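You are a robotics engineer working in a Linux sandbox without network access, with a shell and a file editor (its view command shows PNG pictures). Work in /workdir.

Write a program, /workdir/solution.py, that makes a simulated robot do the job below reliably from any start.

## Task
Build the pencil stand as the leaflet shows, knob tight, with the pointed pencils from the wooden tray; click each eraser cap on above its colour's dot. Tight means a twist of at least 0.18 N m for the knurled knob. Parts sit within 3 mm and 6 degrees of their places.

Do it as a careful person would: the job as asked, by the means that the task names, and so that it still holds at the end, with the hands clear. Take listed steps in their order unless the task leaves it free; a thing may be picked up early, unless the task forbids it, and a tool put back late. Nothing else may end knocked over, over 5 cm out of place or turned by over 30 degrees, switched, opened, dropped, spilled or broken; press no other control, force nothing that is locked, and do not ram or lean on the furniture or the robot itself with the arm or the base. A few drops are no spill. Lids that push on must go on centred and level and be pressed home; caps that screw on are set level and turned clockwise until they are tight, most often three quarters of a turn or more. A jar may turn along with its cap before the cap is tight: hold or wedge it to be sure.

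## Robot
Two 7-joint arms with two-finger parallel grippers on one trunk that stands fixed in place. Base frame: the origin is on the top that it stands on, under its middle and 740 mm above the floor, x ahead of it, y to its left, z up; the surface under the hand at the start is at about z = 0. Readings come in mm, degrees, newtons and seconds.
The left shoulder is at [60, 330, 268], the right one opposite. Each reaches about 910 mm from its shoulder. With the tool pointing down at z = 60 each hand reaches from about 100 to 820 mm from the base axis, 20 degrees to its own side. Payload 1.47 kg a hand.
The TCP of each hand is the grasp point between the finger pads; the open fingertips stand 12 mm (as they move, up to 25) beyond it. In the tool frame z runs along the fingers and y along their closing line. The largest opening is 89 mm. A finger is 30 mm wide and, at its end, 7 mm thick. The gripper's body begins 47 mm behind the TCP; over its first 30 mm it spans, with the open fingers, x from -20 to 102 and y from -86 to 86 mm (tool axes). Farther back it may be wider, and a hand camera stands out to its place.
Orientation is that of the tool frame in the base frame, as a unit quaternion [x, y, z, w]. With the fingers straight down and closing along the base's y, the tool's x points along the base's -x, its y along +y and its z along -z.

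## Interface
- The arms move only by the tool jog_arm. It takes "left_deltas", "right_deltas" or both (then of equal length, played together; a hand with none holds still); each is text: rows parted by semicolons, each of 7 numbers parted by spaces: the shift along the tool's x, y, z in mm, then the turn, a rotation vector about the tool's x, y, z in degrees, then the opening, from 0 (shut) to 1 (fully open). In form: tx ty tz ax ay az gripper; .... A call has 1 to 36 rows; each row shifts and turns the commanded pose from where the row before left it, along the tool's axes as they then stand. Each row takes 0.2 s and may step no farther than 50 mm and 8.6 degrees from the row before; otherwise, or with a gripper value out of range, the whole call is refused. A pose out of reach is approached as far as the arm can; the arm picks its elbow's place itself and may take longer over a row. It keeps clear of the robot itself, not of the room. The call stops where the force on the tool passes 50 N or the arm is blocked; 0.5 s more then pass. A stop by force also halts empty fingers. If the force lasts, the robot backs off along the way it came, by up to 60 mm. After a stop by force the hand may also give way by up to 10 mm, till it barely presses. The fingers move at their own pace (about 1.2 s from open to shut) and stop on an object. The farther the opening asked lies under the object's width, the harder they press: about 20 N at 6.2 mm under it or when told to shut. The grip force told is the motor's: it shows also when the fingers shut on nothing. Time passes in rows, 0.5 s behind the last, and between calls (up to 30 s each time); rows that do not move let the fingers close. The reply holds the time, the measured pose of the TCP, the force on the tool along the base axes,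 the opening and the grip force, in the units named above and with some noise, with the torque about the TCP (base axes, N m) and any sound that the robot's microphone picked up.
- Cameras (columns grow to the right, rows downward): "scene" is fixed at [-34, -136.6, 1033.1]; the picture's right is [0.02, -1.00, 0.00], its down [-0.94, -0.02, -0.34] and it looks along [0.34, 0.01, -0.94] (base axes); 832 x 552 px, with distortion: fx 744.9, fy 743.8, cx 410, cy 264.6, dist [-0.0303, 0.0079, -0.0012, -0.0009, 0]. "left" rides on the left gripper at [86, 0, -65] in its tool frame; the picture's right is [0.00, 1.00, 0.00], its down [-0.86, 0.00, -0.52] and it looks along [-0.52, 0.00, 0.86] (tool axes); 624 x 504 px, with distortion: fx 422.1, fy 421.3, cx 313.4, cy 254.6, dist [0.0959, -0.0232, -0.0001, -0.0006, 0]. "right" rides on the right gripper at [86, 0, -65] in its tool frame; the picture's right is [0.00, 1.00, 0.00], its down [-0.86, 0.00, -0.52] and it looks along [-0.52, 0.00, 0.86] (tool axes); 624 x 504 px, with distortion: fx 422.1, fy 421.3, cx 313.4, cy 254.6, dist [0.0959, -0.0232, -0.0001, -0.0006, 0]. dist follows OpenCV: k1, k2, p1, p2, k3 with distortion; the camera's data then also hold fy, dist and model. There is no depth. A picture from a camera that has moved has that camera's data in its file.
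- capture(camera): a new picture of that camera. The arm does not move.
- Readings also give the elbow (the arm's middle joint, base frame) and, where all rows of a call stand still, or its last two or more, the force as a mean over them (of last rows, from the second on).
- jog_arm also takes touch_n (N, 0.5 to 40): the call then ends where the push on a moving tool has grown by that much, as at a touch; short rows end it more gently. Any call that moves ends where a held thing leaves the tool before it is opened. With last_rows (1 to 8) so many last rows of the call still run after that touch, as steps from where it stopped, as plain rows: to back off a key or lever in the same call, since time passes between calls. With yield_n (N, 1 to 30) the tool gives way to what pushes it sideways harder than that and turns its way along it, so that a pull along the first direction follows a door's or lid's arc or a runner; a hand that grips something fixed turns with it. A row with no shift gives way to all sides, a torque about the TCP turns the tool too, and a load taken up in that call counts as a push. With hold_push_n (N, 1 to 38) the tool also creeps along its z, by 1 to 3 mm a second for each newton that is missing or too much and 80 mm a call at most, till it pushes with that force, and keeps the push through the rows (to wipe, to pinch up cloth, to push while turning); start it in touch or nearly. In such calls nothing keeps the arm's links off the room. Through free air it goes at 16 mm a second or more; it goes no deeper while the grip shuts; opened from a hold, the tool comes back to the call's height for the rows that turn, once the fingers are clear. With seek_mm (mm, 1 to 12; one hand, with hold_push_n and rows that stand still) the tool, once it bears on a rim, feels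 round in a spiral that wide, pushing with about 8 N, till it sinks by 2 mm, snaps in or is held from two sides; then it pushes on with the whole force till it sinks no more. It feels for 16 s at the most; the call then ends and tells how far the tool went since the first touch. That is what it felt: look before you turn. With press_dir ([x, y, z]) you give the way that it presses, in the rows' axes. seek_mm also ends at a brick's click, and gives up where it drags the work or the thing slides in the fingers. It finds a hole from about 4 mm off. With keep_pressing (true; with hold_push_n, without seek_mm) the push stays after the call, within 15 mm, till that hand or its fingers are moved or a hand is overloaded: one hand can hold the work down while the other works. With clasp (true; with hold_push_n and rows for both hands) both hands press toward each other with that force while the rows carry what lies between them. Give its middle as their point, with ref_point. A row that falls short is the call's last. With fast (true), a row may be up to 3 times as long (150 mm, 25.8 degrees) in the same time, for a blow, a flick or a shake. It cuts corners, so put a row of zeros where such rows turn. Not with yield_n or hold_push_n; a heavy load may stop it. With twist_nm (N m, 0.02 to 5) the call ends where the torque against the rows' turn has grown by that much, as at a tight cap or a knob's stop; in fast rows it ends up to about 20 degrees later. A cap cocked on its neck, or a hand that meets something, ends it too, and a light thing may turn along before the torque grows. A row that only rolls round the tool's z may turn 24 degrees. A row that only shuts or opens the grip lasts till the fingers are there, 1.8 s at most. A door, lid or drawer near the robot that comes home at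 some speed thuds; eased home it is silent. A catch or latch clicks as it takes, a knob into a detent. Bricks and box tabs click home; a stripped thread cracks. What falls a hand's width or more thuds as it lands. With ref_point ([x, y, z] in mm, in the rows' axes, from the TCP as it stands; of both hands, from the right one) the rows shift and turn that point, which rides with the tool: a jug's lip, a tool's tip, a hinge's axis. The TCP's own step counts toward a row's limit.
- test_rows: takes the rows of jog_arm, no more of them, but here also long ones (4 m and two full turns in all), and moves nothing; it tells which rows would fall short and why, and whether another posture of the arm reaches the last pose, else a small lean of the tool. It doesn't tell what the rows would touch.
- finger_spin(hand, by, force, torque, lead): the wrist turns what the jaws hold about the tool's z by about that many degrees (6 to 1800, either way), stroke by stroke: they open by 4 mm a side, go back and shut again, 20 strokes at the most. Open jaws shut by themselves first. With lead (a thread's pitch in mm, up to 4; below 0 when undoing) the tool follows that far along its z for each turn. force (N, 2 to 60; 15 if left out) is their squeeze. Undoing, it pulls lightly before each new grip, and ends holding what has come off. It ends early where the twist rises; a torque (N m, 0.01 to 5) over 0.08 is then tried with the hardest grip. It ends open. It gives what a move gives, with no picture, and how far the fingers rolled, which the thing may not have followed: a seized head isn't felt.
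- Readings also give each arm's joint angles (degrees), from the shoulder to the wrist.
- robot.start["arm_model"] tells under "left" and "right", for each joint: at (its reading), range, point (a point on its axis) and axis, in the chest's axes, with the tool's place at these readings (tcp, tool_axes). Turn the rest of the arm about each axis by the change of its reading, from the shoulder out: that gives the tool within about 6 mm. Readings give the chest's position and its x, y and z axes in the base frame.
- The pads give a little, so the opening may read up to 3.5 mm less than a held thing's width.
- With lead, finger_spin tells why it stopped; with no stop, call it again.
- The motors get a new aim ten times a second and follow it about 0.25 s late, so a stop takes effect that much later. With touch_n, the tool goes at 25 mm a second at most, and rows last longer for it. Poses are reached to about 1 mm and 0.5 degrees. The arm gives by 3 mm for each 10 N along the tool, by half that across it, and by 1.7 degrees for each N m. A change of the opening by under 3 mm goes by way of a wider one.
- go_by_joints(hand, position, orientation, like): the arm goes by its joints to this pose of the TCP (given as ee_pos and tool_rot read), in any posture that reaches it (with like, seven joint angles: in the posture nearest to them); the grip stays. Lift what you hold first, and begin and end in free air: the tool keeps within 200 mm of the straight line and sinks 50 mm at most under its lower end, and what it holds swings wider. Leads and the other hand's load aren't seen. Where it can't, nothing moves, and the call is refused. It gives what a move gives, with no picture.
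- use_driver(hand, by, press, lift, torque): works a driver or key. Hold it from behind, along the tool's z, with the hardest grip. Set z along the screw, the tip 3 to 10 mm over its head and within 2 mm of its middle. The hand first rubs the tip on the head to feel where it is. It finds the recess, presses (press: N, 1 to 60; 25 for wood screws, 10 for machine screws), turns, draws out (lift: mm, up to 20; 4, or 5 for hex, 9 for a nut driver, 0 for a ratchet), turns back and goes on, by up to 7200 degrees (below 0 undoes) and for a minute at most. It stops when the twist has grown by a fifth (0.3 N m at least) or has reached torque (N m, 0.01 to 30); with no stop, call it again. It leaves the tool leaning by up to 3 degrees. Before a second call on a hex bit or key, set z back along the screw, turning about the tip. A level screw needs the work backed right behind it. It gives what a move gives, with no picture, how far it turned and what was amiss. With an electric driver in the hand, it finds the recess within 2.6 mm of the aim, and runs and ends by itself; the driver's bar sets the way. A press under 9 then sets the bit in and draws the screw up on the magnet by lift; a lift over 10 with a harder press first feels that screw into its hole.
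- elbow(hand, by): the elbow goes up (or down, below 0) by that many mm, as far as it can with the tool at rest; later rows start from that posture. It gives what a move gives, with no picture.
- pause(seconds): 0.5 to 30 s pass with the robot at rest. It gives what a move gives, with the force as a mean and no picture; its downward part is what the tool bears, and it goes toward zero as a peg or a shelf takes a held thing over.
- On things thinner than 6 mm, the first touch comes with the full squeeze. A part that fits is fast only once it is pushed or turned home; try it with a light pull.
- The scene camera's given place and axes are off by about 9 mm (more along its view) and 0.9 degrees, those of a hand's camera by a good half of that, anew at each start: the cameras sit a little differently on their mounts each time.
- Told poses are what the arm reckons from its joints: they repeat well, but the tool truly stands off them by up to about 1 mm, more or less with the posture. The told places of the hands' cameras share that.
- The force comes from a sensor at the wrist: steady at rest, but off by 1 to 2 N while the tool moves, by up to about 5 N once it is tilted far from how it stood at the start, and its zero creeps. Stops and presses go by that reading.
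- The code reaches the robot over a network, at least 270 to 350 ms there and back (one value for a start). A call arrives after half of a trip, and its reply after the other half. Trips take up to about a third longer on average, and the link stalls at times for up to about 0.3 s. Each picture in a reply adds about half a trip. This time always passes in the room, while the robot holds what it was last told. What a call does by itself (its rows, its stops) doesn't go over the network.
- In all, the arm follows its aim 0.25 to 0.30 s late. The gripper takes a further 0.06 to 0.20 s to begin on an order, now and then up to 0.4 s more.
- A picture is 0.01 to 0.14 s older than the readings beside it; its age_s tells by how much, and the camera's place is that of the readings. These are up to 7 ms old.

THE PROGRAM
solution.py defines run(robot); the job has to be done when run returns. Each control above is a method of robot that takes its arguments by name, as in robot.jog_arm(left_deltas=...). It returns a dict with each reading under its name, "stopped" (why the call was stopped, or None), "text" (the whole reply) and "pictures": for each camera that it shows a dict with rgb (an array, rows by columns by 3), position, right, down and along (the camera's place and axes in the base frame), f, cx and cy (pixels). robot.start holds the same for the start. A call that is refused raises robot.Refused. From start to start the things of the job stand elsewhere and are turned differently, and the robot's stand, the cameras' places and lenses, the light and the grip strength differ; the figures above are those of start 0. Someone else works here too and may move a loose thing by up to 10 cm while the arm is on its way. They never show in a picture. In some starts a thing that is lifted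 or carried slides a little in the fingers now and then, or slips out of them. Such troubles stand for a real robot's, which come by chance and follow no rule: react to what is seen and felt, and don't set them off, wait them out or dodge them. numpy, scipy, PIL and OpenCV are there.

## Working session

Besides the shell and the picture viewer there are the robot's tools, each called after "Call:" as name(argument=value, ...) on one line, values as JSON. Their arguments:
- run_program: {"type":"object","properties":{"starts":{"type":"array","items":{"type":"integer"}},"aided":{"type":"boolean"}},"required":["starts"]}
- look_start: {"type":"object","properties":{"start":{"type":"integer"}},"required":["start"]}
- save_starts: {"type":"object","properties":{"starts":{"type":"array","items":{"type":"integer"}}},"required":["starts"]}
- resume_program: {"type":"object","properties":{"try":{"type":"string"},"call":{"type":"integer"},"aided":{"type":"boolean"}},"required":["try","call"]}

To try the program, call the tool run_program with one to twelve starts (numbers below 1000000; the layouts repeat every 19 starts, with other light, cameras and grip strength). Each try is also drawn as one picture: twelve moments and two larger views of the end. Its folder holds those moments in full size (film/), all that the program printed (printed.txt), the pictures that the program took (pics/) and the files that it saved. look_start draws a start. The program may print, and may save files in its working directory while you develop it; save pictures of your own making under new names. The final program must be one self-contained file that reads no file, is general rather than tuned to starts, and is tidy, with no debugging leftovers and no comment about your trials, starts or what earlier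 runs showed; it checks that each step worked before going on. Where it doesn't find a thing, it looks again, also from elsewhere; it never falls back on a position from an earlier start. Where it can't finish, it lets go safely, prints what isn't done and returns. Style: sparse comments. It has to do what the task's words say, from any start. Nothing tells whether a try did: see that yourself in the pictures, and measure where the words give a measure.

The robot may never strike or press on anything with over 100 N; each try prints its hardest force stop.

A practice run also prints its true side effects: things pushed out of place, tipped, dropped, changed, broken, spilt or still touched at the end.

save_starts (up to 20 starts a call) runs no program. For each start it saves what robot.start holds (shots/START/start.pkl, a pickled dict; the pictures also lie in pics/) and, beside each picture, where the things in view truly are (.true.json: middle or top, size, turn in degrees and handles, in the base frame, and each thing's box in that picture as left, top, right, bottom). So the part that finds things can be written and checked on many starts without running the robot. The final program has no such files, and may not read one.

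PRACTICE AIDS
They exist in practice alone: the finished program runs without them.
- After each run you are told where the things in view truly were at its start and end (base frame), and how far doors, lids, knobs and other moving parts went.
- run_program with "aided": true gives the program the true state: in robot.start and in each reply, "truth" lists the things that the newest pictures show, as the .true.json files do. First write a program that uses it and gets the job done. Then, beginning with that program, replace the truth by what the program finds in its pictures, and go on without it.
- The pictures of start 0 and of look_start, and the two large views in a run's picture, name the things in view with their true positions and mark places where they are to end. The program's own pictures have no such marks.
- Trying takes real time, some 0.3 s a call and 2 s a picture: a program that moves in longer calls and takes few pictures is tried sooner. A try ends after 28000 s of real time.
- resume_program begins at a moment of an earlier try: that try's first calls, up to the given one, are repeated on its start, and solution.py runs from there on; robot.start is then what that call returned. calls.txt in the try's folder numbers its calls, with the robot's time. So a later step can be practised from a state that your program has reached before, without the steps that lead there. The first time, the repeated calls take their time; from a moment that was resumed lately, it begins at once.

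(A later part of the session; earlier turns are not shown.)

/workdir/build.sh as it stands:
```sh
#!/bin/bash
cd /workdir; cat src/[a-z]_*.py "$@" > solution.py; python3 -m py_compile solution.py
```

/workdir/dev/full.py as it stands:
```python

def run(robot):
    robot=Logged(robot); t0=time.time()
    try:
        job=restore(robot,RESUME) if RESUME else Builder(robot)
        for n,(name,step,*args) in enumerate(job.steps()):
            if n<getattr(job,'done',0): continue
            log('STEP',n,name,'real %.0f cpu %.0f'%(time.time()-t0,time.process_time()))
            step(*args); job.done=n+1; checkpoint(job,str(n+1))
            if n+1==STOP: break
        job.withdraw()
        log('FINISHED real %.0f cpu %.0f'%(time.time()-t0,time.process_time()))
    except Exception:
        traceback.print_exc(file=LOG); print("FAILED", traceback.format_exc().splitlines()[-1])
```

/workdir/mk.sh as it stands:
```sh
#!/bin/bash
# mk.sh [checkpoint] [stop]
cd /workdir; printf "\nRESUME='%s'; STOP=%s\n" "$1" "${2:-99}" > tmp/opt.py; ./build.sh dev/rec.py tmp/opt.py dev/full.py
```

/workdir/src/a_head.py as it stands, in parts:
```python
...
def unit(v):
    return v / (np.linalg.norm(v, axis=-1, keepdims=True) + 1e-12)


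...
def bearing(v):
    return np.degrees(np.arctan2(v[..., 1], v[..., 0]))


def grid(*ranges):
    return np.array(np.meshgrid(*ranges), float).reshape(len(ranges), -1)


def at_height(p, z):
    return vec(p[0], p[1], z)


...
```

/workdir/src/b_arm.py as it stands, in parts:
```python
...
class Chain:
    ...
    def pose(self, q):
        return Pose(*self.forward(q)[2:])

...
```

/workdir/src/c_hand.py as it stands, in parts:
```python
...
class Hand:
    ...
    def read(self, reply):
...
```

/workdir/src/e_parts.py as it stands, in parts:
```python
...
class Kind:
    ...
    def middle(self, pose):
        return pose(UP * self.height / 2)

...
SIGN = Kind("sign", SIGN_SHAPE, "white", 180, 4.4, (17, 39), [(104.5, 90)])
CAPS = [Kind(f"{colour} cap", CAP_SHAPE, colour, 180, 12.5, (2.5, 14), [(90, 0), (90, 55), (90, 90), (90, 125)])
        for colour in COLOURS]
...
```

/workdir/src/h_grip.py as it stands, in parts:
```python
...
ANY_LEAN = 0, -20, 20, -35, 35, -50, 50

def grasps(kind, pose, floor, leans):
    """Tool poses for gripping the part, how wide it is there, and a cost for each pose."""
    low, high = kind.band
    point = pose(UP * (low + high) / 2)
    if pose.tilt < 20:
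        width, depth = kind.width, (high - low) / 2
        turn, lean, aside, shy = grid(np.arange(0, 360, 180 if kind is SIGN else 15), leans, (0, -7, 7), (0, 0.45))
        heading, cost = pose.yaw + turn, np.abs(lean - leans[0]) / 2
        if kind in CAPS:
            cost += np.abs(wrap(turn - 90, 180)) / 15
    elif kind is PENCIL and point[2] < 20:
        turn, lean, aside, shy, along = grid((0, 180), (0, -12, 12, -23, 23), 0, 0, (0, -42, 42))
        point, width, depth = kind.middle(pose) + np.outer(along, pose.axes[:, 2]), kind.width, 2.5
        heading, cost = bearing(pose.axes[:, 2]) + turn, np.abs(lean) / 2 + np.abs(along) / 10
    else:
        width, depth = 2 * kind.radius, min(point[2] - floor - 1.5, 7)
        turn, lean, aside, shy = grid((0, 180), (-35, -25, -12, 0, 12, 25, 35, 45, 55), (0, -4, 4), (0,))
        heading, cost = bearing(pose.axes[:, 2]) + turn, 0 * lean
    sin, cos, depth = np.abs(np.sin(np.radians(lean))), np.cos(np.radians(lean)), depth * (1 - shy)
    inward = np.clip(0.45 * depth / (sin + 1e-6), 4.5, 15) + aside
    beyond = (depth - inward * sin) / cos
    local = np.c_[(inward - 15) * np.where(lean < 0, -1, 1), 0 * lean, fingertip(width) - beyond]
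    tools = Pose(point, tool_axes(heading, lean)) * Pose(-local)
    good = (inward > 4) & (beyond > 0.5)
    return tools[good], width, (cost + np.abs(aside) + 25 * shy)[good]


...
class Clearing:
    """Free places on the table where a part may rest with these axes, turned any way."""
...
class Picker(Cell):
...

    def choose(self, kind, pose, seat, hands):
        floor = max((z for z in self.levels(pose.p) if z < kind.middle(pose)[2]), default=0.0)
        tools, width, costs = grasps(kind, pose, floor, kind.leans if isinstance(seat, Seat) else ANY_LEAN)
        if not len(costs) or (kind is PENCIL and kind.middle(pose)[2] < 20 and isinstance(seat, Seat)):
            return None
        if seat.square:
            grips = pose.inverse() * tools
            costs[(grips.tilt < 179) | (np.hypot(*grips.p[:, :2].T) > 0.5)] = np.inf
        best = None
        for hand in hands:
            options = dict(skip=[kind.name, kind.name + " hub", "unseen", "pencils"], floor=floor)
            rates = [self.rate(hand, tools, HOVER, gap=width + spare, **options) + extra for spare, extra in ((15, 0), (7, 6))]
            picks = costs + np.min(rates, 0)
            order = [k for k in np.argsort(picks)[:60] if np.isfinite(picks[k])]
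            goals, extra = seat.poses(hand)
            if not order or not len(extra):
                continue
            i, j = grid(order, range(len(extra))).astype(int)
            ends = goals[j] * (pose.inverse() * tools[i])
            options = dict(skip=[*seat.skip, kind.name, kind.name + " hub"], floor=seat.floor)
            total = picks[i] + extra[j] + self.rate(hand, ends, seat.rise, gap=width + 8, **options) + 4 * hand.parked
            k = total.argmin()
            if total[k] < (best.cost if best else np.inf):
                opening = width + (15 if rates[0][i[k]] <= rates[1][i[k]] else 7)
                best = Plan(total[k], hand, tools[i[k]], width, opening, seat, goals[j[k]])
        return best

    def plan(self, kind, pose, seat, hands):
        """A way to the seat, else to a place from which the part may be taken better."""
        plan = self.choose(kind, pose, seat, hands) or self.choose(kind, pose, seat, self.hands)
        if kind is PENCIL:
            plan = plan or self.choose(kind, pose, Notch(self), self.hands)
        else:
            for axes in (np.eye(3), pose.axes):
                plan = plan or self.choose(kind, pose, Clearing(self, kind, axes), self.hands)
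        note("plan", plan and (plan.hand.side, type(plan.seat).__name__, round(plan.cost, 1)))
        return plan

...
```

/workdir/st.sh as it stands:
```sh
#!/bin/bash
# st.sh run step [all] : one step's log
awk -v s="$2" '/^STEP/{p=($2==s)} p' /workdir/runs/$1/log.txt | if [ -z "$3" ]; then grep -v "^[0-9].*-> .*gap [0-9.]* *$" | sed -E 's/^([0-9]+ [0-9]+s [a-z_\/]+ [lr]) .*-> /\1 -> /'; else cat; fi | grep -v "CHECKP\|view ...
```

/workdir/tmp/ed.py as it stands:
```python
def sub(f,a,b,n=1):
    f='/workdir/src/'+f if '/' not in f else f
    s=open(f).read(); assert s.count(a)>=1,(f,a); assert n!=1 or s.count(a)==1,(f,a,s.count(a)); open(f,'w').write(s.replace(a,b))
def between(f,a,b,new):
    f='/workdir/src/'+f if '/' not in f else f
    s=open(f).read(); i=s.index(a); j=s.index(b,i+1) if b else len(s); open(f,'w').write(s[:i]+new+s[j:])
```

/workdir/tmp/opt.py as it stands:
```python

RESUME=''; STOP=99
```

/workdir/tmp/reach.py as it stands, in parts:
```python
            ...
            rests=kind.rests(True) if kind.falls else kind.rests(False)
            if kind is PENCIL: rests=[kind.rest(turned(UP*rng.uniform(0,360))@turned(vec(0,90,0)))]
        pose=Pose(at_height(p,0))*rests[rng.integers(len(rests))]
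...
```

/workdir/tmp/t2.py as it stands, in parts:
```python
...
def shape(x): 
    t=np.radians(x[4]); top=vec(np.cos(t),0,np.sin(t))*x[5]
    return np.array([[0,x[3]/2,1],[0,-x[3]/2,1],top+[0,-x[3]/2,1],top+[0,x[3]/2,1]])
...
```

View /workdir/tmp/a.png

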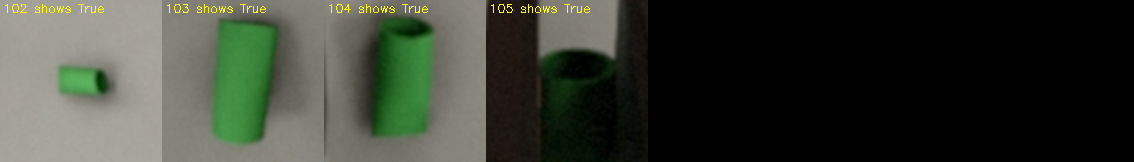

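```bash
cd /workdir && python3 - <<'E'
exec(open('tmp/ed.py').read())
sub('e_parts.py','[(90, 0), (90, 55), (90, 90), (90, 125)]','[(90, 0), (90, 55), (90, 90), (90, 125), (109, 90)]')
sub('h_grip.py','def grasps(kind, pose, floor, leans):','def grasps(kind, pose, floor, leans, endwise):')
sub('h_grip.py','''        width, depth = 2 * kind.radius, min(point[2] - floor - 1.5, 7)
        turn, lean, aside, shy = grid((0, 180), (-35, -25, -12, 0, 12, 25, 35, 45, 55), (0, -4, 4), (0,))
        heading, cost = bearing(pose.axes[:, 2]) + turn, 0 * lean
''','''        width, way = 2 * kind.radius, unit(at_height(pose.axes[:, 2], 0))
        if endwise:
            ends = (pose(kind.shape.vertices) - kind.middle(pose)) @ way
            point, width = kind.middle(pose) + way * (ends.min() + ends.max()) / 2, np.ptp(ends)
        depth = min(point[2] - floor - 1.5, 7)
        turn, lean, aside, shy = grid((0, 180), (-35, -25, -12, 0, 12, 25, 35, 45, 55), (0, -4, 4, -9, 9), (0,))
        heading, cost = bearing(way) + turn + 90 * endwise, 0 * lean
''')
sub('h_grip.py','def choose(self, kind, pose, seat, hands):','def choose(self, kind, pose, seat, hands, endwise=False):')
sub('h_grip.py','else ANY_LEAN)','else ANY_LEAN, endwise)')
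sub('h_grip.py','''            for axes in (np.eye(3), pose.axes):
                plan = plan or self.choose(kind, pose, Clearing(self, kind, axes), self.hands)
''','''            for axes, endwise in ((np.eye(3), False), (pose.axes, False), (pose.axes, True)):
                plan = plan or self.choose(kind, pose, Clearing(self, kind, axes), self.hands, endwise)
''')
sub('h_grip.py','for spare, extra in ((15, 0), (7, 6))]','for spare, extra in ((15, 0), (6, 6))]')
sub('h_grip.py','<= rates[1][i[k]] else 7)','<= rates[1][i[k]] else 6)')
E
./mk.sh; (timeout 550 python3 tmp/reach.py 1 pencil 100 > tmp/r1.txt 2>&1 &  timeout 550 python3 tmp/reach.py 2 fallen 200 > tmp/r2.txt 2>&1; wait); cat tmp/r1.txt tmp/r2.txt
```

```text
/021_start19 pencil [ 194. -218.    4.] tilt 90 way -129 NONE [(44, 'pencils'), (57, 'tray')] 0.1
/021_start28 pencil [308.  98.   4.] tilt 90 way -29 NONE [(30, 'base'), (45, 'tray')] 0.1
/021_start37 pencil [ 170. -133.    4.] tilt 90 way 137 NONE [(101, 'pencils'), (117, 'tray')] 0.1
s/020_start1 pencil [ 213. -423.    4.] tilt 90 way 164 NONE [(20, 'base'), (40, 'discs')] 0.1
/020_start15 pencil [ 208. -287.    4.] tilt 90 way 161 NONE [(21, 'tray'), (51, 'pencils')] 0.1
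/021_start22 pencil [425.  56.   4.] tilt 90 way 141 NONE [(76, 'tray'), (102, 'pencils')] 0.1
/021_start37 pencil [458. -37.   4.] tilt 90 way -143 NONE [(52, 'green cap'), (67, 'base')] 0.1
/020_start17 pencil [ 236. -145.    4.] tilt 90 way -167 NONE [(28, 'base'), (35, 'tray')] 0.1
s/020_start5 pencil [381. -90.   4.] tilt 90 way -132 NONE [(36, 'base'), (56, 'discs')] 0.1
/021_start37 pencil [ 476. -242.    4.] tilt 90 way -111 NONE [(41, 'pencils'), (53, 'tray')] 0.1
/021_start21 pencil [ 130. -115.    4.] tilt 90 way 100 NONE [(34, 'pencils'), (43, 'tray')] 0.1
/020_start13 pencil [383. 115.   4.] tilt 90 way 49 NONE [(43, 'base'), (63, 'discs')] 0.1
/021_start31 pencil [425. 130.   4.] tilt 90 way -103 NONE [(52, 'base'), (72, 'discs')] 0.1
/021_start26 pencil [ 290. -383.    4.] tilt 90 way -40 NONE [(15, 'base'), (35, 'discs')] 0.1
/021_start23 pencil [351.   0.   4.] tilt 90 way -42 NONE [(23, 'base'), (43, 'discs')] 0.1
/021_start22 pencil [185. 233.   4.] tilt 90 way 31 NONE [(38, 'base'), (58, 'discs')] 0.1
s/020_start5 pencil [ 380. -146.    4.] tilt 90 way -110 NONE [(66, 'pencils'), (77, 'red cap')] 0.1
/020_start17 pencil [342.  29.   4.] tilt 90 way -60 NONE [(26, 'base'), (46, 'discs')] 0.1
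/021_start26 pencil [ 322. -380.    4.] tilt 90 way 179 NONE [(8, 'base'), (28, 'discs')] 0.1
/020_start11 pencil [357. 268.   4.] tilt 90 way -77 NONE [(21, 'pink cap'), (29, 'base')] 0.1
s/020_start8 pencil [ 279. -181.    4.] tilt 90 way -18 NONE [(18, 'base'), (38, 'discs')] 0.1
/021_start37 pencil [267. -58.   4.] tilt 90 way -50 NONE [(5, 'base'), (25, 'discs')] 0.0
/020_start11 pencil [240. 330.   4.] tilt 90 way 156 NONE [(52, 'base'), (72, 'discs')] 0.1
s/020_start1 pencil [ 306. -490.    4.] tilt 90 way -8 NONE [(20, 'tray'), (51, 'pencils')] 0.1
/020_start11 pencil [165. -69.   4.] tilt 90 way -101 NONE [(61, 'pencils'), (76, 'tray')] 0.1
s/020_start5 pencil [ 148. -119.    4.] tilt 90 way -143 NONE [(47, 'tray'), (75, 'pencils')] 0.1
s/020_start8 pencil [ 401. -403.    4.] tilt 90 way -112 NONE [(64, 'pencils'), (80, 'tray')] 0.1
/021_start28 pencil [272. 104.   4.] tilt 90 way -164 NONE [(35, 'base'), (44, 'tray')] 0.1
/021_start22 pencil [238.  39.   4.] tilt 90 way 16 NONE [(43, 'base'), (48, 'pencils')] 0.1
/020_start17 pencil [ 107. -238.    4.] tilt 90 way 123 NONE [(41, 'right'), (140, 'pencils')] 0.1
/020_start11 pencil [392. 114.   4.] tilt 90 way 0 NONE [(47, 'tray'), (74, 'pencils')] 0.1
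/021_start37 pencil [428.  62.   4.] tilt 90 way -62 NONE [(22, 'purple cap'), (40, 'green cap')] 0.1
/021_start31 pencil [458. 186.   4.] tilt 90 way -43 NONE [(62, 'base'), (82, 'discs')] 0.1
/021_start33 pencil [ 67. 158.   4.] tilt 90 way 116 NONE [(50, 'pencils'), (60, 'tray')] 0.1
s/020_start5 pencil [ 302. -109.    4.] tilt 90 way 168 NONE [(29, 'pencils'), (33, 'tray')] 0.1
/021_start28 pencil [238. 291.   4.] tilt 90 way -117 NONE [(43, 'base'), (63, 'discs')] 0.1
/020_start11 pencil [268. 118.   4.] tilt 90 way 19 NONE [(11, 'base'), (31, 'discs')] 0.1
/021_start21 pencil [159. -51.   4.] tilt 90 way 83 NONE [(28, 'pencils'), (28, 'tray')] 0.1
/021_start22 pencil [162.  56.   4.] tilt 90 way 95 NONE [(69, 'base'), (89, 'discs')] 0.1
/020_start17 pencil [ 193. -329.    4.] tilt 90 way 125 NONE [(53, 'pencils'), (68, 'tray')] 0.1
/021_start31 pencil [449. -76.   4.] tilt 90 way 85 NONE [(99, 'pencils'), (113, 'leaflet')] 0.1
s/020_start1 pencil [ 420. -500.    4.] tilt 90 way -48 NONE [(61, 'tray'), (78, 'pencils')] 0.1
/020_start13 pencil [382. 168.   4.] tilt 90 way -97 NONE [(36, 'base'), (56, 'discs')] 0.1
/021_start31 pencil [186.  54.   4.] tilt 90 way -129 NONE [(26, 'tray'), (27, 'pencils')] 0.1
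/020_start15 pencil [317.  -0.   4.] tilt 90 way 167 NONE [(8, 'tray'), (29, 'base')] 0.0
s/020_start1 pencil [ 194. -466.    4.] tilt 90 way 25 NONE [(37, 'tray'), (41, 'pencils')] 0.0
/020_start17 pencil [370. -40.   4.] tilt 90 way 67 NONE [(24, 'base'), (44, 'discs')] 0.1
s/020_start8 pencil [403. -24.   4.] tilt 90 way 139 NONE [(28, 'blue cap'), (33, 'base')] 0.1
s/020_start1 pencil [ 161. -335.    4.] tilt 90 way -63 NONE [(33, 'base'), (39, 'right')] 0.1
/020_start13 pencil [351.  -7.   4.] tilt 90 way 113 NONE [(49, 'pencils'), (62, 'tray')] 0.1
s/020_start8 pencil [ 508. -284.    4.] tilt 90 way 80 NONE [(31, 'leaflet'), (148, 'pencils')] 0.1
/021_start28 pencil [215. 138.   4.] tilt 90 way 133 NONE [(48, 'base'), (68, 'discs')] 0.1
/021_start22 pencil [237.  16.   4.] tilt 90 way 37 NONE [(35, 'pencils'), (42, 'tray')] 0.1
/021_start26 pencil [ 283. -492.    4.] tilt 90 way -82 NONE [(16, 'tray'), (27, 'pencils')] 0.1
/021_start28 pencil [181. 118.   4.] tilt 90 way 3 NONE [(64, 'tray'), (74, 'pencils')] 0.1
/021_start31 pencil [344.  86.   4.] tilt 90 way 155 NONE [(44, 'base'), (44, 'tray')] 0.1
/020_start11 pencil [167. -55.   4.] tilt 90 way 75 NONE [(62, 'pencils'), (77, 'tray')] 0.1
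/021_start26 pencil [ 405. -483.    4.] tilt 90 way 16 NONE [(116, 'red cap'), (118, 'pencils')] 0.1
s/020_start5 pencil [ 416. -274.    4.] tilt 90 way -78 NONE [(38, 'pencils'), (49, 'tray')] 0.1
/020_start13 pencil [330. -84.   4.] tilt 90 way 107 NONE [(30, 'pencils'), (35, 'tray')] 0.1
s/020_start5 pencil [ 367. -225.    4.] tilt 90 way 119 NONE [(28, 'pencils'), (31, 'tray')] 0.1
s/020_start5 pencil [172. -85.   4.] tilt 90 way 3 NONE [(64, 'tray'), (91, 'pencils')] 0.1
/021_start28 pencil [400. 151.   4.] tilt 90 way -127 NONE [(19, 'base'), (39, 'discs')] 0.1
/021_start23 pencil [ 252. -175.    4.] tilt 90 way -24 NONE [(28, 'base'), (47, 'tray')] 0.1
s/020_start8 pencil [ 441. -232.    4.] tilt 90 way -67 NONE [(86, 'pencils'), (95, 'tray')] 0.1
/021_start28 pencil [194.  81.   4.] tilt 90 way -11 NONE [(30, 'tray'), (41, 'pencils')] 0.1
/021_start28 pencil [251.  87.   4.] tilt 90 way -178 NONE [(24, 'tray'), (54, 'pencils')] 0.1
/020_start13 pencil [253.  53.   4.] tilt 90 way -26 NONE [(22, 'tray'), (26, 'base')] 0.0
/021_start28 pencil [445.  74.   4.] tilt 90 way 95 NONE [(83, 'tray'), (88, 'pencils')] 0.1
/021_start19 pencil [ 398. -343.    4.] tilt 90 way 76 NONE [(19, 'tray'), (27, 'pencils')] 0.1
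s/020_start5 pencil [ 401. -222.    4.] tilt 90 way 131 NONE [(48, 'pencils'), (62, 'tray')] 0.1
s/020_start1 pencil [ 336. -491.    4.] tilt 90 way -29 NONE [(29, 'tray'), (58, 'pencils')] 0.1
/020_start11 pencil [134. 164.   4.] tilt 90 way 67 NONE [(44, 'blue cap'), (67, 'base')] 0.1
/021_start37 pencil [404. -70.   4.] tilt 90 way 40 NONE [(36, 'base'), (56, 'discs')] 0.1
/021_start21 pencil [340.   7.   4.] tilt 90 way -3 NONE [(24, 'base'), (25, 'tray')] 0.1
/021_start28 pencil [335. 103.   4.] tilt 90 way -8 NONE [(26, 'base'), (46, 'discs')] 0.1
s/020_start5 pencil [ 289. -116.    4.] tilt 90 way 121 NONE [(18, 'tray'), (27, 'pencils')] 0.1
/021_start22 pencil [273.  33.   4.] tilt 90 way 17 NONE [(17, 'tray'), (43, 'pencils')] 0.1
/021_start31 pencil [177. 139.   4.] tilt 90 way -129 NONE [(69, 'pencils'), (75, 'tray')] 0.1
/020_start13 pencil [222.  71.   4.] tilt 90 way 158 NONE [(19, 'base'), (39, 'discs')] 0.1
/021_start19 pencil [ 178. -160.    4.] tilt 90 way 88 NONE [(79, 'base'), (81, 'pencils')] 0.1
/020_start17 pencil [ 217. -155.    4.] tilt 90 way 19 NONE [(43, 'pencils'), (46, 'base')] 0.1
/021_start37 pencil [ 449. -246.    4.] tilt 90 way -93 NONE [(27, 'tray'), (28, 'pencils')] 0.1
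/021_start23 pencil [ 223. -261.    4.] tilt 90 way -89 NONE [(32, 'pencils'), (40, 'tray')] 0.1
/020_start11 pencil [410. 174.   4.] tilt 90 way -97 NONE [(65, 'base'), (85, 'discs')] 0.1
/020_start13 pencil [324. -76.   4.] tilt 90 way -98 NONE [(28, 'pencils'), (30, 'tray')] 0.1
s/020_start5 pencil [ 416. -175.    4.] tilt 90 way -73 NONE [(58, 'red cap'), (81, 'pencils')] 0.1
/020_start17 pencil [152. -92.   4.] tilt 90 way 75 NONE [(50, 'base'), (70, 'discs')] 0.1
/020_start13 pencil [285.  65.   4.] tilt 90 way -9 NONE [(14, 'base'), (32, 'tray')] 0.1
s/020_start8 pencil [ 338. -194.    4.] tilt 90 way -1 NONE [(23, 'base'), (38, 'tray')] 0.1
s/020_start1 pencil [ 134. -341.    4.] tilt 90 way 67 NONE [(13, 'right'), (60, 'base')] 0.1
/021_start28 pencil [158. -58.   4.] tilt 90 way 94 NONE [(32, 'pencils'), (39, 'tray')] 0.1
/021_start26 pencil [ 366. -453.    4.] tilt 90 way 33 NONE [(87, 'base'), (88, 'pencils')] 0.1
/021_start37 pencil [ 252. -103.    4.] tilt 90 way -22 NONE [(51, 'base'), (56, 'tray')] 0.1
/020_start11 pencil [316. 131.   4.] tilt 90 way -146 NONE [(10, 'base'), (30, 'discs')] 0.0
s/020_start1 pencil [ 220. -442.    4.] tilt 90 way 2 NONE [(32, 'base'), (42, 'tray')] 0.0
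/021_start23 pencil [ 365. -191.    4.] tilt 90 way 172 NONE [(30, 'base'), (36, 'tray')] 0.1
s/020_start1 pencil [ 292. -447.    4.] tilt 90 way 166 NONE [(28, 'base'), (48, 'discs')] 0.1
/020_start11 pencil [151. -51.   4.] tilt 90 way 135 NONE [(76, 'pencils'), (80, 'mast')] 0.1
/021_start23 pencil [ 327. -181.    4.] tilt 90 way -180 NONE [(10, 'base'), (30, 'discs')] 0.1
pencil {'NONE': 100}
s/020_start1 green cap [ 291. -262.    6.] tilt 90 way -30 NONE [(8, 'base'), (28, 'discs')] 0.6
/021_start26 orange cap [ 414. -289.    6.] tilt 90 way 45 NONE [(17, 'base'), (37, 'discs')] 0.6
/020_start13 green cap [529. 378.   6.] tilt 90 way 45 NONE [(18, 'leaflet'), (56, 'purple cap')] 0.5
/020_start17 top collar [177. -48.  15.] tilt 90 way -165 NONE [(16, 'base'), (36, 'discs')] 0.2
/020_start17 sign [377. 267.   7.] tilt 104 way 70 NONE [(29, 'orange cap'), (31, 'board')] 0.5
fallen {'Seat': 148, 'Clearing': 47, 'NONE': 5}
```

```bash
cd /workdir && sed -i 's/@turned(vec(0,90,0)))\]/@turned(vec(0,-90,0)))]/' tmp/reach.py && timeout 550 python3 tmp/reach.py 1 pencil 100 | tail -25
```

```text
s/020_start1 pencil [ 213. -423.    4.] tilt 90 way -16 NONE [(20, 'base'), (40, 'discs')] 0.1
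/020_start15 pencil [ 208. -287.    4.] tilt 90 way -19 NONE [(21, 'tray'), (51, 'pencils')] 0.1
/021_start26 pencil [ 322. -380.    4.] tilt 90 way -1 NONE [(8, 'base'), (28, 'discs')] 0.1
/021_start37 pencil [267. -58.   4.] tilt 90 way 130 NONE [(5, 'base'), (25, 'discs')] 0.0
/020_start17 pencil [ 107. -238.    4.] tilt 90 way -57 NONE [(41, 'right'), (140, 'pencils')] 0.1
/020_start15 pencil [317.  -0.   4.] tilt 90 way -13 NONE [(8, 'tray'), (29, 'base')] 0.0
s/020_start1 pencil [ 194. -466.    4.] tilt 90 way -155 NONE [(37, 'tray'), (41, 'pencils')] 0.0
s/020_start1 pencil [ 161. -335.    4.] tilt 90 way 117 NONE [(33, 'base'), (39, 'right')] 0.1
/021_start26 pencil [ 283. -492.    4.] tilt 90 way 98 NONE [(16, 'tray'), (27, 'pencils')] 0.1
/020_start13 pencil [253.  53.   4.] tilt 90 way 154 NONE [(22, 'tray'), (26, 'base')] 0.0
/021_start19 pencil [ 398. -343.    4.] tilt 90 way -104 NONE [(19, 'tray'), (27, 'pencils')] 0.1
s/020_start1 pencil [ 134. -341.    4.] tilt 90 way -113 NONE [(13, 'right'), (60, 'base')] 0.1
/020_start11 pencil [316. 131.   4.] tilt 90 way 34 NONE [(10, 'base'), (30, 'discs')] 0.0
s/020_start1 pencil [ 220. -442.    4.] tilt 90 way -178 NONE [(32, 'base'), (42, 'tray')] 0.0
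pencil {'Notch': 86, 'NONE': 14}
```

```bash
cd /workdir && ./mk.sh /workdir/runs/021_start22/cp_18.pkl
```

```text
(no output)
```

Call:
resume_program(try="021_start22", call=576, aided=true)

```text
start 22: the program ran to its end; ended at 1635 s after 178 calls; force stops 0; side effects: ps cap purple is still touched; picture: runs/023_start22/film.png
truly, at the start (base frame, mm): socket disc middle [292.0, 375.0, 14.0], turned 177.0 degrees; brass spacer middle [284.0, 282.0, 13.0], turned 16.0 degrees; top collar middle [507.0, 497.0, 10.0], turned 122.0 degrees; pointed pencil middle [346.0, -29.0, 35.0], turned 164.0 degrees; pointed pencil middle [340.0, -60.0, 35.0], turned -16.0 degrees; pointed pencil middle [321.0, -121.0, 35.0], turned 164.0 degrees; pointed pencil middle [311.0, -152.0, 35.0], turned 164.0 degrees; pointed pencil middle [295.0, -214.0, 34.0], turned -16.0 degrees; pointed pencil middle [283.0, -243.0, 35.0], turned 164.0 degrees; knurled knob middle [583.0, 420.0, 13.0], turned 160.0 degrees; small sign middle [247.0, 520.0, 20.0], turned 103.0 degrees; eraser cap middle [315.0, 511.0, 13.0], turned 56.0 degrees; eraser cap middle [456.0, 325.0, 13.0], turned 49.0 degrees; eraser cap middle [384.0, 395.0, 13.0], turned -109.0 degrees; eraser cap middle [527.0, 453.0, 13.0], turned -83.0 degrees; eraser cap middle [452.0, 227.0, 13.0], turned -139.0 degrees
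truly, at the end (base frame, mm): socket disc middle [270.0, 155.0, 28.0], turned 149.0 degrees; guide disc middle [270.0, 155.0, 81.0], turned -31.0 degrees; top collar middle [270.0, 155.0, 104.0], turned 109.0 degrees; pointed pencil middle [231.0, 133.0, 113.0], turned 180.0 degrees; pointed pencil middle [308.0, 134.0, 113.0], turned 165.0 degrees; pointed pencil middle [84.0, 181.0, 4.0], turned -1.0 degrees; pointed pencil middle [272.0, 198.0, 113.0], turned 165.0 degrees; pointed pencil middle [310.0, 177.0, 113.0], turned 164.0 degrees; pointed pencil middle [269.0, 112.0, 113.0], turned 119.0 degrees; knurled knob middle [270.0, 155.0, 126.0], turned 84.0 degrees; small sign middle [270.0, 155.0, 150.0], turned -90.0 degrees; eraser cap middle [268.0, 113.0, 210.0], turned 64.0 degrees; eraser cap middle [307.0, 136.0, 210.0], turned -91.0 degrees; eraser cap middle [311.0, 177.0, 210.0], turned -91.0 degrees; eraser cap middle [274.0, 198.0, 210.0], turned -90.0 degrees; eraser cap middle [-40.0, 212.0, 64.0], turned 133.0 degrees
FAILED <run_path>.Blocked: the left arm finds no way to [426.  74.  89.]
```

```bash
cd /workdir && W=200 ./st.sh 023_start22 18 all | sed -n 36,400p | grep -v "set_fingers\|^ *File\|^ *[~^]" | cut -c1-185 | head -170
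```

```text
606 1351s go/swing r [81.4, 192.5, 88.8] [81, 20, 0, 117, 29, 45, 74] -> [81.0, 193.1, 89.1] F [-0.9, 0.2, 0.7] Tz -0.01 gap 27.3 
 # sight purple cap 2 0.37 (([81.31, 192.74, 0. ]), 0.0)
 # refined purple cap [80.72 193.04 12.69] 48.82 0.0 0.82
 TRUE purple cap [81.0, 193.0, 13.0] yaw 48.0 tilt 0 err [0.3 -0. 0.3]
609 1355s grip/slide r {2x[4.59 -0.17 13.39 -0.42 0 -1.14 0.31]} -> [80.8, 192.8, 60.1] F [-0.6, 0.4, 0.7] Tz 0.01 gap 27.3 
610 1359s grip/slide r {11x[0.93 0 2.56 -0 -0 0 0.31], touch_n: 5} -> [80.1, 193.8, 35.9] F [-1.0, 0.5, 1.1] Tz 0.02 gap 27.3 stopped in row 11 (right hand): TOUCH
611 1360s grip/slide r {3x[-5.64 0.2 -16.6 -0.01 -0.03 -0 0.31]} -> [81.6, 191.7, 88.6] F [-0.7, 0.4, 0.4] Tz 0.02 gap 27.3 
613 1366s go/swing r [112.2, 16.7, 242.4] [70, -1, 0, 116, 16, 93, 147] -> [112.1, 16.5, 242.3] F [-0.1, 1.2, -0.1] Tz 0.1 gap 88.8 
614 1368s go/swing r [123.9, 159.1, 215.9] [78, 2, 1, 118, 12, 56, 110] -> [123.9, 159.2, 215.5] F [-1.2, 0.3, 0.9] Tz -0.02 gap 88.8 
615 1369s go/swing r [122.8, 150.9, 138.5] [80, 6, 0, 128, 14, 41, 115] -> [122.7, 151.3, 138.7] F [-1.1, 0.2, 0.8] Tz -0.03 gap 88.8 
 # sight purple cap 1 0.34 (([79.46, 194.1 , 0. ]), 0.0)
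618 1373s go/swing r [122.8, 150.9, 138.5] [80, 6, 0, 128, 14, 41, 115] -> [122.8, 151.2, 138.9] F [-1.3, 0.3, 0.8] Tz -0.03 gap 88.8 
 # sight purple cap 1 0.4 (([79.46, 194.1 , 0. ]), 0.0)
 # spot purple cap 2 0.49 (([79.72, 193.5 , 13. ]), 0.0)
621 1377s go/swing r [121.8, 151.4, 138.8] [80, 6, 0, 128, 14, 41, 115] -> [121.8, 151.6, 139.0] F [-1.3, 0.3, 0.8] Tz -0.03 gap 88.8 
 # sight purple cap 1 0.45 (([79.63, 193.41, 0. ]), 0.0)
 # refined purple cap [79.92 193.34 12.88] 47.92 0.0 0.87
 TRUE purple cap [80.0, 193.0, 13.0] yaw 49.0 tilt 0 err [0.1 -0.3 0.1]
 # plan ('right', 'Seat', 33.7)
625 1385s go/swing r [121.9, 39.5, 200.1] [74, -20, 2, 144, 13, 52, 113] -> [122.1, 39.7, 200.8] F [-1.2, 0.3, 0.9] Tz -0.03 gap 27.5 
626 1391s go/swing r [110.5, 109.9, 144.1] [76, -5, 0, 143, 45, 35, -121] -> [110.3, 110.2, 144.4] F [-0.6, 0.0, 1.0] Tz -0.05 gap 27.5 
627 1393s go/swing r [80.2, 193.3, 88.7] [81, 21, 0, 116, 28, 46, -107] -> [80.4, 193.5, 88.5] F [-0.9, 0.1, 0.7] Tz 0.0 gap 27.5 
 # sight purple cap 2 0.67 (([79.32, 193.64, 0. ]), 0.0)
 # refined purple cap [79.76 193.54 12.67] 49.26 0.0 0.87
 TRUE purple cap [80.0, 193.0, 13.0] yaw 49.0 tilt 0 err [0.2 -0.5 0.3]
630 1396s grip/slide r {2x[-4.73 0.08 13.29 0.23 -0 -0.63 0.31]} -> [79.9, 193.1, 60.9] F [-0.7, 0.0, 0.6] Tz 0.01 gap 27.5 
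631 1400s grip/slide r {11x[-0.93 -0 2.56 0 0 -0 0.31], touch_n: 5} -> [79.8, 194.3, 35.5] F [-0.9, -0.3, 1.6] Tz 0.0 gap 27.5 stopped in row 11 (right hand): TOUCH
632 1401s grip/slide r {3x[5.88 -0.23 -16.65 0.04 0.03 -0.02 0.31]} -> [80.0, 192.6, 89.0] F [-0.3, 0.4, 0.5] Tz 0.02 gap 27.5 
633 1404s go/swing r [111.5, 93.5, 210.8] [66, 6, 5, 113, 23, 80, -106] -> [111.6, 93.8, 211.4] F [-0.5, 0.3, 0.5] Tz 0.06 gap 27.5 
634 1407s go/swing r [426.3, -96.6, 301.8] [22, -1, 2, 106, 14, 85, -64] -> [425.6, -95.5, 301.9] F [-1.0, 0.2, 0.7] Tz -0.01 gap 27.5 
635 1410s go/swing r [463.1, -462.9, 398.6] [-23, -9, 1, 99, 6, 90, -22] -> [463.6, -462.5, 398.4] F [-1.9, 0.1, 1.0] Tz -0.04 gap 27.5 
636 1412s go/swing r [260.0, -676.4, 400.0] [-60, -14, 0, 103, 0, 91, 0] -> [259.4, -675.9, 399.8] F [-1.6, 0.1, 0.6] Tz -0.02 gap 27.5 
638 1420s go/swing l [272.9, 571.7, 364.1] [-45, -26, -2, 119, -2, 92, -1] -> [272.4, 572.2, 364.1] F [-1.4, 0.4, -0.1] Tz 0.0 gap 88.8 
639 1422s go/swing l [307.2, 319.8, 316.9] [6, -38, -2, 134, -3, 93, -3] -> [307.0, 319.9, 316.9] F [-1.4, 0.5, 0.0] Tz -0.02 gap 88.8 
640 1424s go/swing l [168.6, 189.5, 259.6] [58, -50, -1, 150, -4, 94, -5] -> [168.0, 190.1, 259.4] F [-0.9, 0.2, 1.0] Tz -0.04 gap 88.8 
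641 1426s go/swing l [41.0, 216.0, 193.7] [109, -62, 0, 165, -4, 95, -6] -> [40.9, 216.2, 193.5] F [-0.3, -0.1, 0.9] Tz -0.02 gap 88.8 
642 1428s go/swing l [37.7, 182.3, 90.2] [122, -43, 0, 176, -18, 67, -32] -> [37.1, 182.7, 90.3] F [-0.9, -0.2, 0.5] Tz -0.02 gap 88.8 
 # sight purple cap 1 0.77 (([78.15, 192.82, 0. ]), 0.0)
 # refined purple cap [79.49 193.31 12.57] 46.54 0.0 1.0
 TRUE purple cap [274.0, 198.0, 210.0] yaw -90.0 tilt 1 err [194.5 4.7 197.4]
 # plan ('left', 'Seat', 96.7)
646 1435s go/swing l [108.8, 212.8, 222.6] [89, -60, 1, 160, -10, 98, -24] -> [108.4, 213.2, 222.4] F [-0.6, -0.4, 0.8] Tz -0.03 gap 27.3 
647 1436s go/swing l [79.6, 193.0, 88.4] [79, -41, 0, 174, 2, 67, 4] -> [79.5, 193.7, 88.7] F [-0.3, -0.4, 1.5] Tz -0.03 gap 27.3 
 # sight purple cap 2 0.79 (([79.46, 193.29, 0. ]), 0.0)
 # refined purple cap [79.87 193.47 12.45] 47.72 0.0 0.94
 TRUE purple cap [80.0, 193.0, 13.0] yaw 49.0 tilt 0 err [0.1 -0.5 0.5]
650 1440s grip/slide l {2x[4.79 -0.21 13.22 -0.2 0 -0.56 0.31]} -> [80.0, 193.8, 60.5] F [-0.9, -0.1, 1.8] Tz -0.06 gap 27.3 
651 1443s grip/slide l {11x[0.93 -0 2.56 -0 -0 -0 0.31], touch_n: 5} -> [79.6, 193.9, 31.1] F [-0.6, 0.1, 1.4] Tz -0.03 gap 27.3 stopped in row 11 (left hand): TOUCH
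652 1446s grip/slide l {3x[-6.26 -0.03 -17.99 0 -0.02 -0.02 0.31]} -> [80.4, 192.4, 88.2] F [-0.7, 0.1, 1.2] Tz -0.06 gap 27.3 
654 1450s go/swing l [122.0, 151.3, 138.2] [66, -46, 0, 168, 4, 68, 20] -> [122.2, 150.4, 138.8] F [-1.1, 0.5, 0.3] Tz -0.03 gap 88.8 
 # sight purple cap 1 0.81 (([77.4, 193.3, 0. ]), 0.0)
 # refined purple cap [78.41 193.05 12.85] 52.34 0.0 0.77
 TRUE purple cap [78.0, 193.0, 13.0] yaw 50.0 tilt 0 err [-0.4 -0.1 0.2]
 # plan ('left', 'Seat', 65.2)
658 1459s go/swing l [83.1, 186.9, 88.6] [72, -41, 0, 174, 7, 66, -165] -> [82.9, 186.7, 88.4] F [-0.7, 0.2, 0.9] Tz -0.04 gap 27.5 
 # sight purple cap 2 0.79 (([77.59, 193.11, 0. ]), 0.0)
 # refined purple cap [78.01 193.25 12.47] 48.81 0.0 0.74
 TRUE purple cap [78.0, 193.0, 13.0] yaw 50.0 tilt 0 err [-0. -0.2 0.5]
661 1462s grip/slide l {2x[-4.66 -0.34 13.41 -0.6 0 1.66 0.31]} -> [82.7, 186.5, 60.0] F [-0.4, 0.1, 1.2] Tz -0.04 gap 27.5 
662 1465s grip/slide l {10x[-1.03 -0 2.82 0 0 0 0.31], touch_n: 5} -> [82.6, 186.6, 30.6] F [-0.8, 0.3, 1.3] Tz -0.04 gap 27.5 
 # gripped 12.7 12.5 [0.28 -0.81 1.54]
664 1469s take/slide l {3x[6.61 -0 -18.17 0 0 0 0]} -> [82.4, 186.6, 88.6] F [-0.9, 0.2, 0.8] Tz -0.05 gap 12.7 
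 # in hand [-0.6 1.44 1.28] [0.43 -1.57 0.09] shift 1.81 support 0.31 12.7
 TRUE held purple cap [76.0, 197.0, 70.0] yaw 67.0 tilt 8 err [-1.6 3.5 0.8] tool [3.9 0.6 0.5] SLIP
667 1475s go/swing l [192.1, 120.6, 270.1] [62, -55, -1, 154, -4, 74, -52] -> [192.8, 120.2, 270.2] F [-1.7, 0.5, -0.4] Tz 0.0 gap 0.0 stopped (left hand): the held thing left the tool 
 # DROPPED [192.8 120.2 270.2] [197.87 120.08 237.14]
669 1478s mount/slide l {2x[0.5 -2.1 -14.84 0 0 0 0.23]} -> [192.6, 120.3, 300.9] F [-1.6, 0.1, -0.4] Tz 0.0 gap 20.8 
 # spot purple cap 0 0.0 None
670 1482s go/swing l [302.9, 153.7, 345.0] [13, -30, 0, 128, 28, 94, -115] -> [302.9, 153.3, 344.6] F [-3.1, 1.3, -1.5] Tz 0.23 gap 20.8 
 # spot purple cap 2 0.08 (([555.52, 46.54, 6.3 ]), 89.99999999999999)
674 1488s go/swing l [302.9, 153.7, 345.0] [23, 2, 0, 100, 15, 124, -160] -> [302.7, 152.7, 345.3] F [-2.3, 1.4, 0.8] Tz 0.11 gap 88.8 
 # spot purple cap 1 0.47 (([-34.08, 207.62, 6.3 ]), 89.99999999999999)
677 1492s go/swing l [302.9, 153.7, 345.0] [26, -10, 0, 109, 11, 111, -158] -> [303.2, 153.4, 345.0] F [-1.9, 0.8, 0.4] Tz 0.03 gap 88.8 
 # spot purple cap 1 0.08 (([213.83, 197.7 , 6.3 ]), 89.99999999999999)
 # spot purple cap 3 0.4 (([-34.14, 207.01, 6.3 ]), 89.99999999999999)
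680 1499s go/swing l [345.5, 422.7, 345.0] [-22, -27, 0, 122, 4, 94, -154] -> [345.2, 422.3, 345.0] F [-2.2, 0.5, -0.3] Tz 0.04 gap 88.8 
 # spot purple cap 0 0.0 None
683 1503s go/swing l [431.6, 210.5, 359.0] [14, -9, 0, 104, 5, 94, -153] -> [431.6, 208.9, 359.2] F [-1.9, 0.5, 0.1] Tz 0.01 gap 88.8 
684 1505s go/swing l [342.3, -58.3, 345.0] [52, 8, 0, 86, 5, 94, -152] -> [343.2, -56.9, 345.0] F [-1.5, 0.3, 0.4] Tz -0.04 gap 88.8 
 # spot purple cap 0 0.0 None
687 1509s go/swing l [471.4, 247.5, 362.5] [8, -6, 0, 100, 6, 92, -135] -> [471.7, 248.9, 362.9] F [-1.9, 0.6, 0.0] Tz 0.01 gap 88.8 
688 1512s go/swing l [368.2, 512.4, 362.3] [-36, -20, 0, 114, 8, 89, -117] -> [369.2, 511.4, 362.3] F [-2.0, 0.4, -0.5] Tz 0.03 gap 88.8 
689 1514s go/swing l [152.9, 615.3, 345.0] [-80, -34, 0, 129, 10, 87, -99] -> [153.3, 614.9, 344.9] F [-1.3, 0.3, -0.3] Tz -0.01 gap 88.8 
 # spot purple cap 0 0.0 None
692 1519s go/swing l [383.8, 565.1, 345.0] [-61, -6, 0, 114, 42, 96, -120] -> [383.5, 564.7, 344.4] F [-3.6, 1.2, -2.3] Tz 0.22 gap 88.8 
 # spot purple cap 0 0.0 None
695 1523s go/swing l [451.0, 323.8, 332.7] [-16, -7, -2, 111, 30, 94, -131] -> [450.3, 323.0, 332.2] F [-3.4, 1.6, -2.0] Tz 0.29 gap 88.8 
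696 1525s go/swing l [373.8, 97.0, 332.5] [26, -7, -1, 108, 17, 93, -142] -> [373.5, 96.6, 332.5] F [-2.4, 0.8, -0.5] Tz 0.08 gap 88.8 
697 1527s go/swing l [183.8, -50.4, 345.0] [69, -8, 0, 105, 4, 92, -153] -> [183.5, -50.4, 344.9] F [-1.4, 0.3, 0.6] Tz -0.03 gap 88.8 
 # spot purple cap 1 0.11 (([208.26, 185.07, 20.5 ]), 89.99999999999999)
 # spot purple cap 3 0.4 (([-34.14, 207.01, 6.3 ]), 89.99999999999999)
700 1534s go/swing l [377.5, 149.0, 350.9] [25, -16, 1, 113, 6, 90, -135] -> [377.6, 149.2, 350.9] F [-1.8, 0.5, 0.0] Tz 0.01 gap 88.8 
701 1536s go/swing l [384.3, 400.7, 350.9] [-19, -25, 0, 121, 8, 88, -117] -> [384.0, 401.7, 350.9] F [-1.9, 0.6, -0.4] Tz 0.03 gap 88.8 
702 1539s go/swing l [236.5, 572.7, 345.0] [-62, -34, 0, 129, 10, 87, -99] -> [237.1, 572.7, 345.2] F [-1.5, 0.6, -0.4] Tz 0.0 gap 88.8 
 # spot purple cap 0 0.0 None
705 1544s go/swing l [426.7, 340.7, 327.7] [-3, -41, 0, 144, 5, 54, -49] -> [426.4, 340.9, 327.4] F [-1.4, 0.1, -0.3] Tz -0.01 gap 88.8 
706 1546s go/swing l [295.3, 6.4, 345.0] [54, -48, 0, 159, 0, 21, 0] -> [294.7, 6.5, 345.4] F [-3.5, 1.2, -2.3] Tz 0.22 gap 88.8 
 # spot purple cap 1 0.0 (([553.71, 53.98, 13. ]), 0.0)
709 1551s go/swing l [455.0, 267.2, 345.4] [9, -48, 0, 159, 0, 21, 0] -> [455.2, 267.6, 345.4] F [-1.9, 0.3, -0.9] Tz -0.02 gap 88.8 
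710 1554s go/swing l [383.8, 565.1, 345.0] [-36, -48, 0, 159, 0, 21, 0] -> [384.3, 564.3, 345.6] F [-0.3, -0.4, 1.4] Tz 0.01 gap 88.8 
 # spot purple cap 0 0.0 None
713 1559s go/swing l [497.0, 278.6, 318.7] [-2, -20, 0, 128, 22, 58, -58] -> [496.9, 279.7, 318.5] F [-2.6, 0.5, -1.3] Tz 0.08 gap 88.8 
714 1562s go/swing l [342.3, -58.3, 345.0] [33, 8, 0, 98, 44, 95, -116] -> [342.2, -58.1, 345.6] F [-3.8, 1.7, -1.3] Tz 0.37 gap 88.8 
 # spot purple cap 0 0.0 None
717 1567s go/swing l [516.7, 478.3, 345.0] [-20, 8, 0, 86, 5, 94, -152] -> [517.6, 476.9, 344.9] F [-2.2, 0.4, -0.6] Tz 0.03 gap 88.8 
 # spot purple cap 0 0.0 None
720 1572s go/swing l [288.7, 707.5, 376.7] [-60, -2, -1, 94, 2, 92, -76] -> [288.7, 707.7, 376.7] F [-1.9, 0.5, -0.6] Tz 0.01 gap 88.8 
721 1575s go/swing l [-9.3, 723.9, 400.0] [-100, -14, 0, 103, 0, 91, 0] -> [-9.4, 723.1, 399.9] F [-1.7, 0.5, -0.1] Tz -0.02 gap 88.8 
722 1578s go/swing r [451.5, -412.7, 371.6] [-15, -14, 0, 108, 5, 86, -49] -> [451.4, -413.2, 371.5] F [-1.6, -0.2, 1.0] Tz -0.03 gap 27.5 
723 1581s go/swing r [383.6, -94.9, 345.0] [30, -15, 0, 114, 10, 82, -97] -> [383.9, -95.4, 344.8] F [-1.1, 0.0, 0.9] Tz -0.03 gap 27.5 
 # spot purple cap 0 0.0 None
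727 1588s go/swing r [360.0, -330.0, 345.0] [-8, -34, 0, 129, 10, 87, -99] -> [360.5, -329.6, 345.2] F [-1.6, -0.3, 1.1] Tz -0.06 gap 88.8 
 # spot purple cap 0 0.0 None
730 1592s go/swing r [383.6, -94.9, 345.0] [11, -6, 0, 114, 42, 96, -120] -> [383.9, -95.2, 345.5] F [0.2, -0.7, 1.6] Tz -0.06 gap 88.8 
 # spot purple cap 0 0.0 None
733 1596s go/swing r [236.4, -87.3, 345.0] [21, -23, 0, 129, 40, 102, -124] -> [236.3, -87.4, 344.6] F [0.9, -0.2, 1.0] Tz 0.02 gap 88.8 
 # spot purple cap 2 0.49 (([-33.47, 207.48, 6.3 ]), 89.99999999999999)
736 1602s go/swing r [393.6, -357.5, 352.7] [-19, -18, 0, 116, 20, 96, -62] -> [394.2, -358.2, 352.6] F [-0.8, -0.3, 1.6] Tz -0.08 gap 88.8 
737 1604s go/swing r [260.0, -676.4, 400.0] [-60, -14, 0, 103, 0, 91, 0] -> [260.1, -676.8, 400.1] F [-1.5, 0.2, 1.0] Tz -0.01 gap 88.8 
738 1608s go/swing l [277.6, 581.5, 366.4] [-45, -26, -3, 118, -1, 90, -3] -> [278.0, 580.6, 367.1] F [-2.1, 0.2, -0.3] Tz 0.0 gap 88.8 
739 1610s go/swing l [327.5, 322.7, 321.3] [5, -37, -2, 133, -2, 89, -7] -> [327.6, 321.4, 320.6] F [-1.7, 0.2, -0.2] Tz -0.01 gap 88.8 
740 1612s go/swing l [187.9, 167.5, 265.8] [55, -49, -1, 148, -2, 88, -11] -> [187.4, 167.4, 265.2] F [-1.5, 0.2, 0.3] Tz -0.04 gap 88.8 
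741 1614s go/swing l [31.3, 180.4, 201.2] [105, -60, 0, 163, -3, 88, -14] -> [31.2, 180.7, 201.5] F [-1.4, -0.2, 0.6] Tz -0.04 gap 88.8 
742 1616s go/swing l [-45.2, 187.1, 92.0] [125, -42, 0, 174, 1, 59, 5] -> [-44.9, 187.3, 91.9] F [-1.3, -0.1, 0.8] Tz -0.05 gap 88.8 
 # sight purple cap 1 0.53 (([-50.84, 201.73, 6.3 ]), 89.99999999999999)
 # refined purple cap [-40.83 211.74 6.06] 133.53 90.0 0.77
 TRUE purple cap [-41.0, 212.0, 6.0] yaw 132.0 tilt 92 err [-0.2 0.3 -0.1]
 # plan ('left', 'Clearing', -0.0)
746 1623s go/swing l [-47.3, 205.6, 88.3] [133, -14, 0, 158, -2, 71, -2] -> [-47.0, 205.7, 88.2] F [-1.0, -0.5, 1.1] Tz -0.04 gap 27.5 
 # sight purple cap 2 0.54 (([-50.19, 202.38, 6.3 ]), 89.99999999999999)
 # refined purple cap [-41.24 210.61 7.16] 131.63 90.0 0.6
 TRUE purple cap [-41.0, 212.0, 6.0] yaw 132.0 tilt 92 err [0.2 1.4 -1.2]
749 1627s grip/slide l {2x[12.17 -0.12 16.45 0.54 -0 0.78 0.31]} -> [-47.7, 205.3, 47.6] F [-0.8, -0.4, 1.0] Tz -0.02 gap 27.5 
750 1629s grip/slide l {6x[1.53 0 2.18 0 -0 -0 0.31], touch_n: 5} -> [-47.6, 204.8, 31.6] F [-0.8, -0.3, 0.9] Tz -0.04 gap 27.5 
 # gripped 11.9 12.8 [0.3 0.1 0.2]
752 1633s take/slide l {3x[-11.09 -0 -15.84 0 -0 -0 0]} -> [-47.7, 205.0, 89.0] F [-1.0, -0.4, 1.0] Tz -0.03 gap 11.9 
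 # in hand [0.29 -0.41 0. ] [-0.88 2.96 -0.94] shift 1.01 support 0.97 11.9
 TRUE held purple cap [-40.0, 212.0, 64.0] yaw 133.0 tilt 91 err [1.1 1.2 -0.7] tool [-0.9 0.2 1.5] 
 # PUT DOWN [420. 80.15 6.3 ] 90.0
Traceback (most recent call last):
<run_path>.Blocked: the left arm finds no way to [426. 74. 89.]
```

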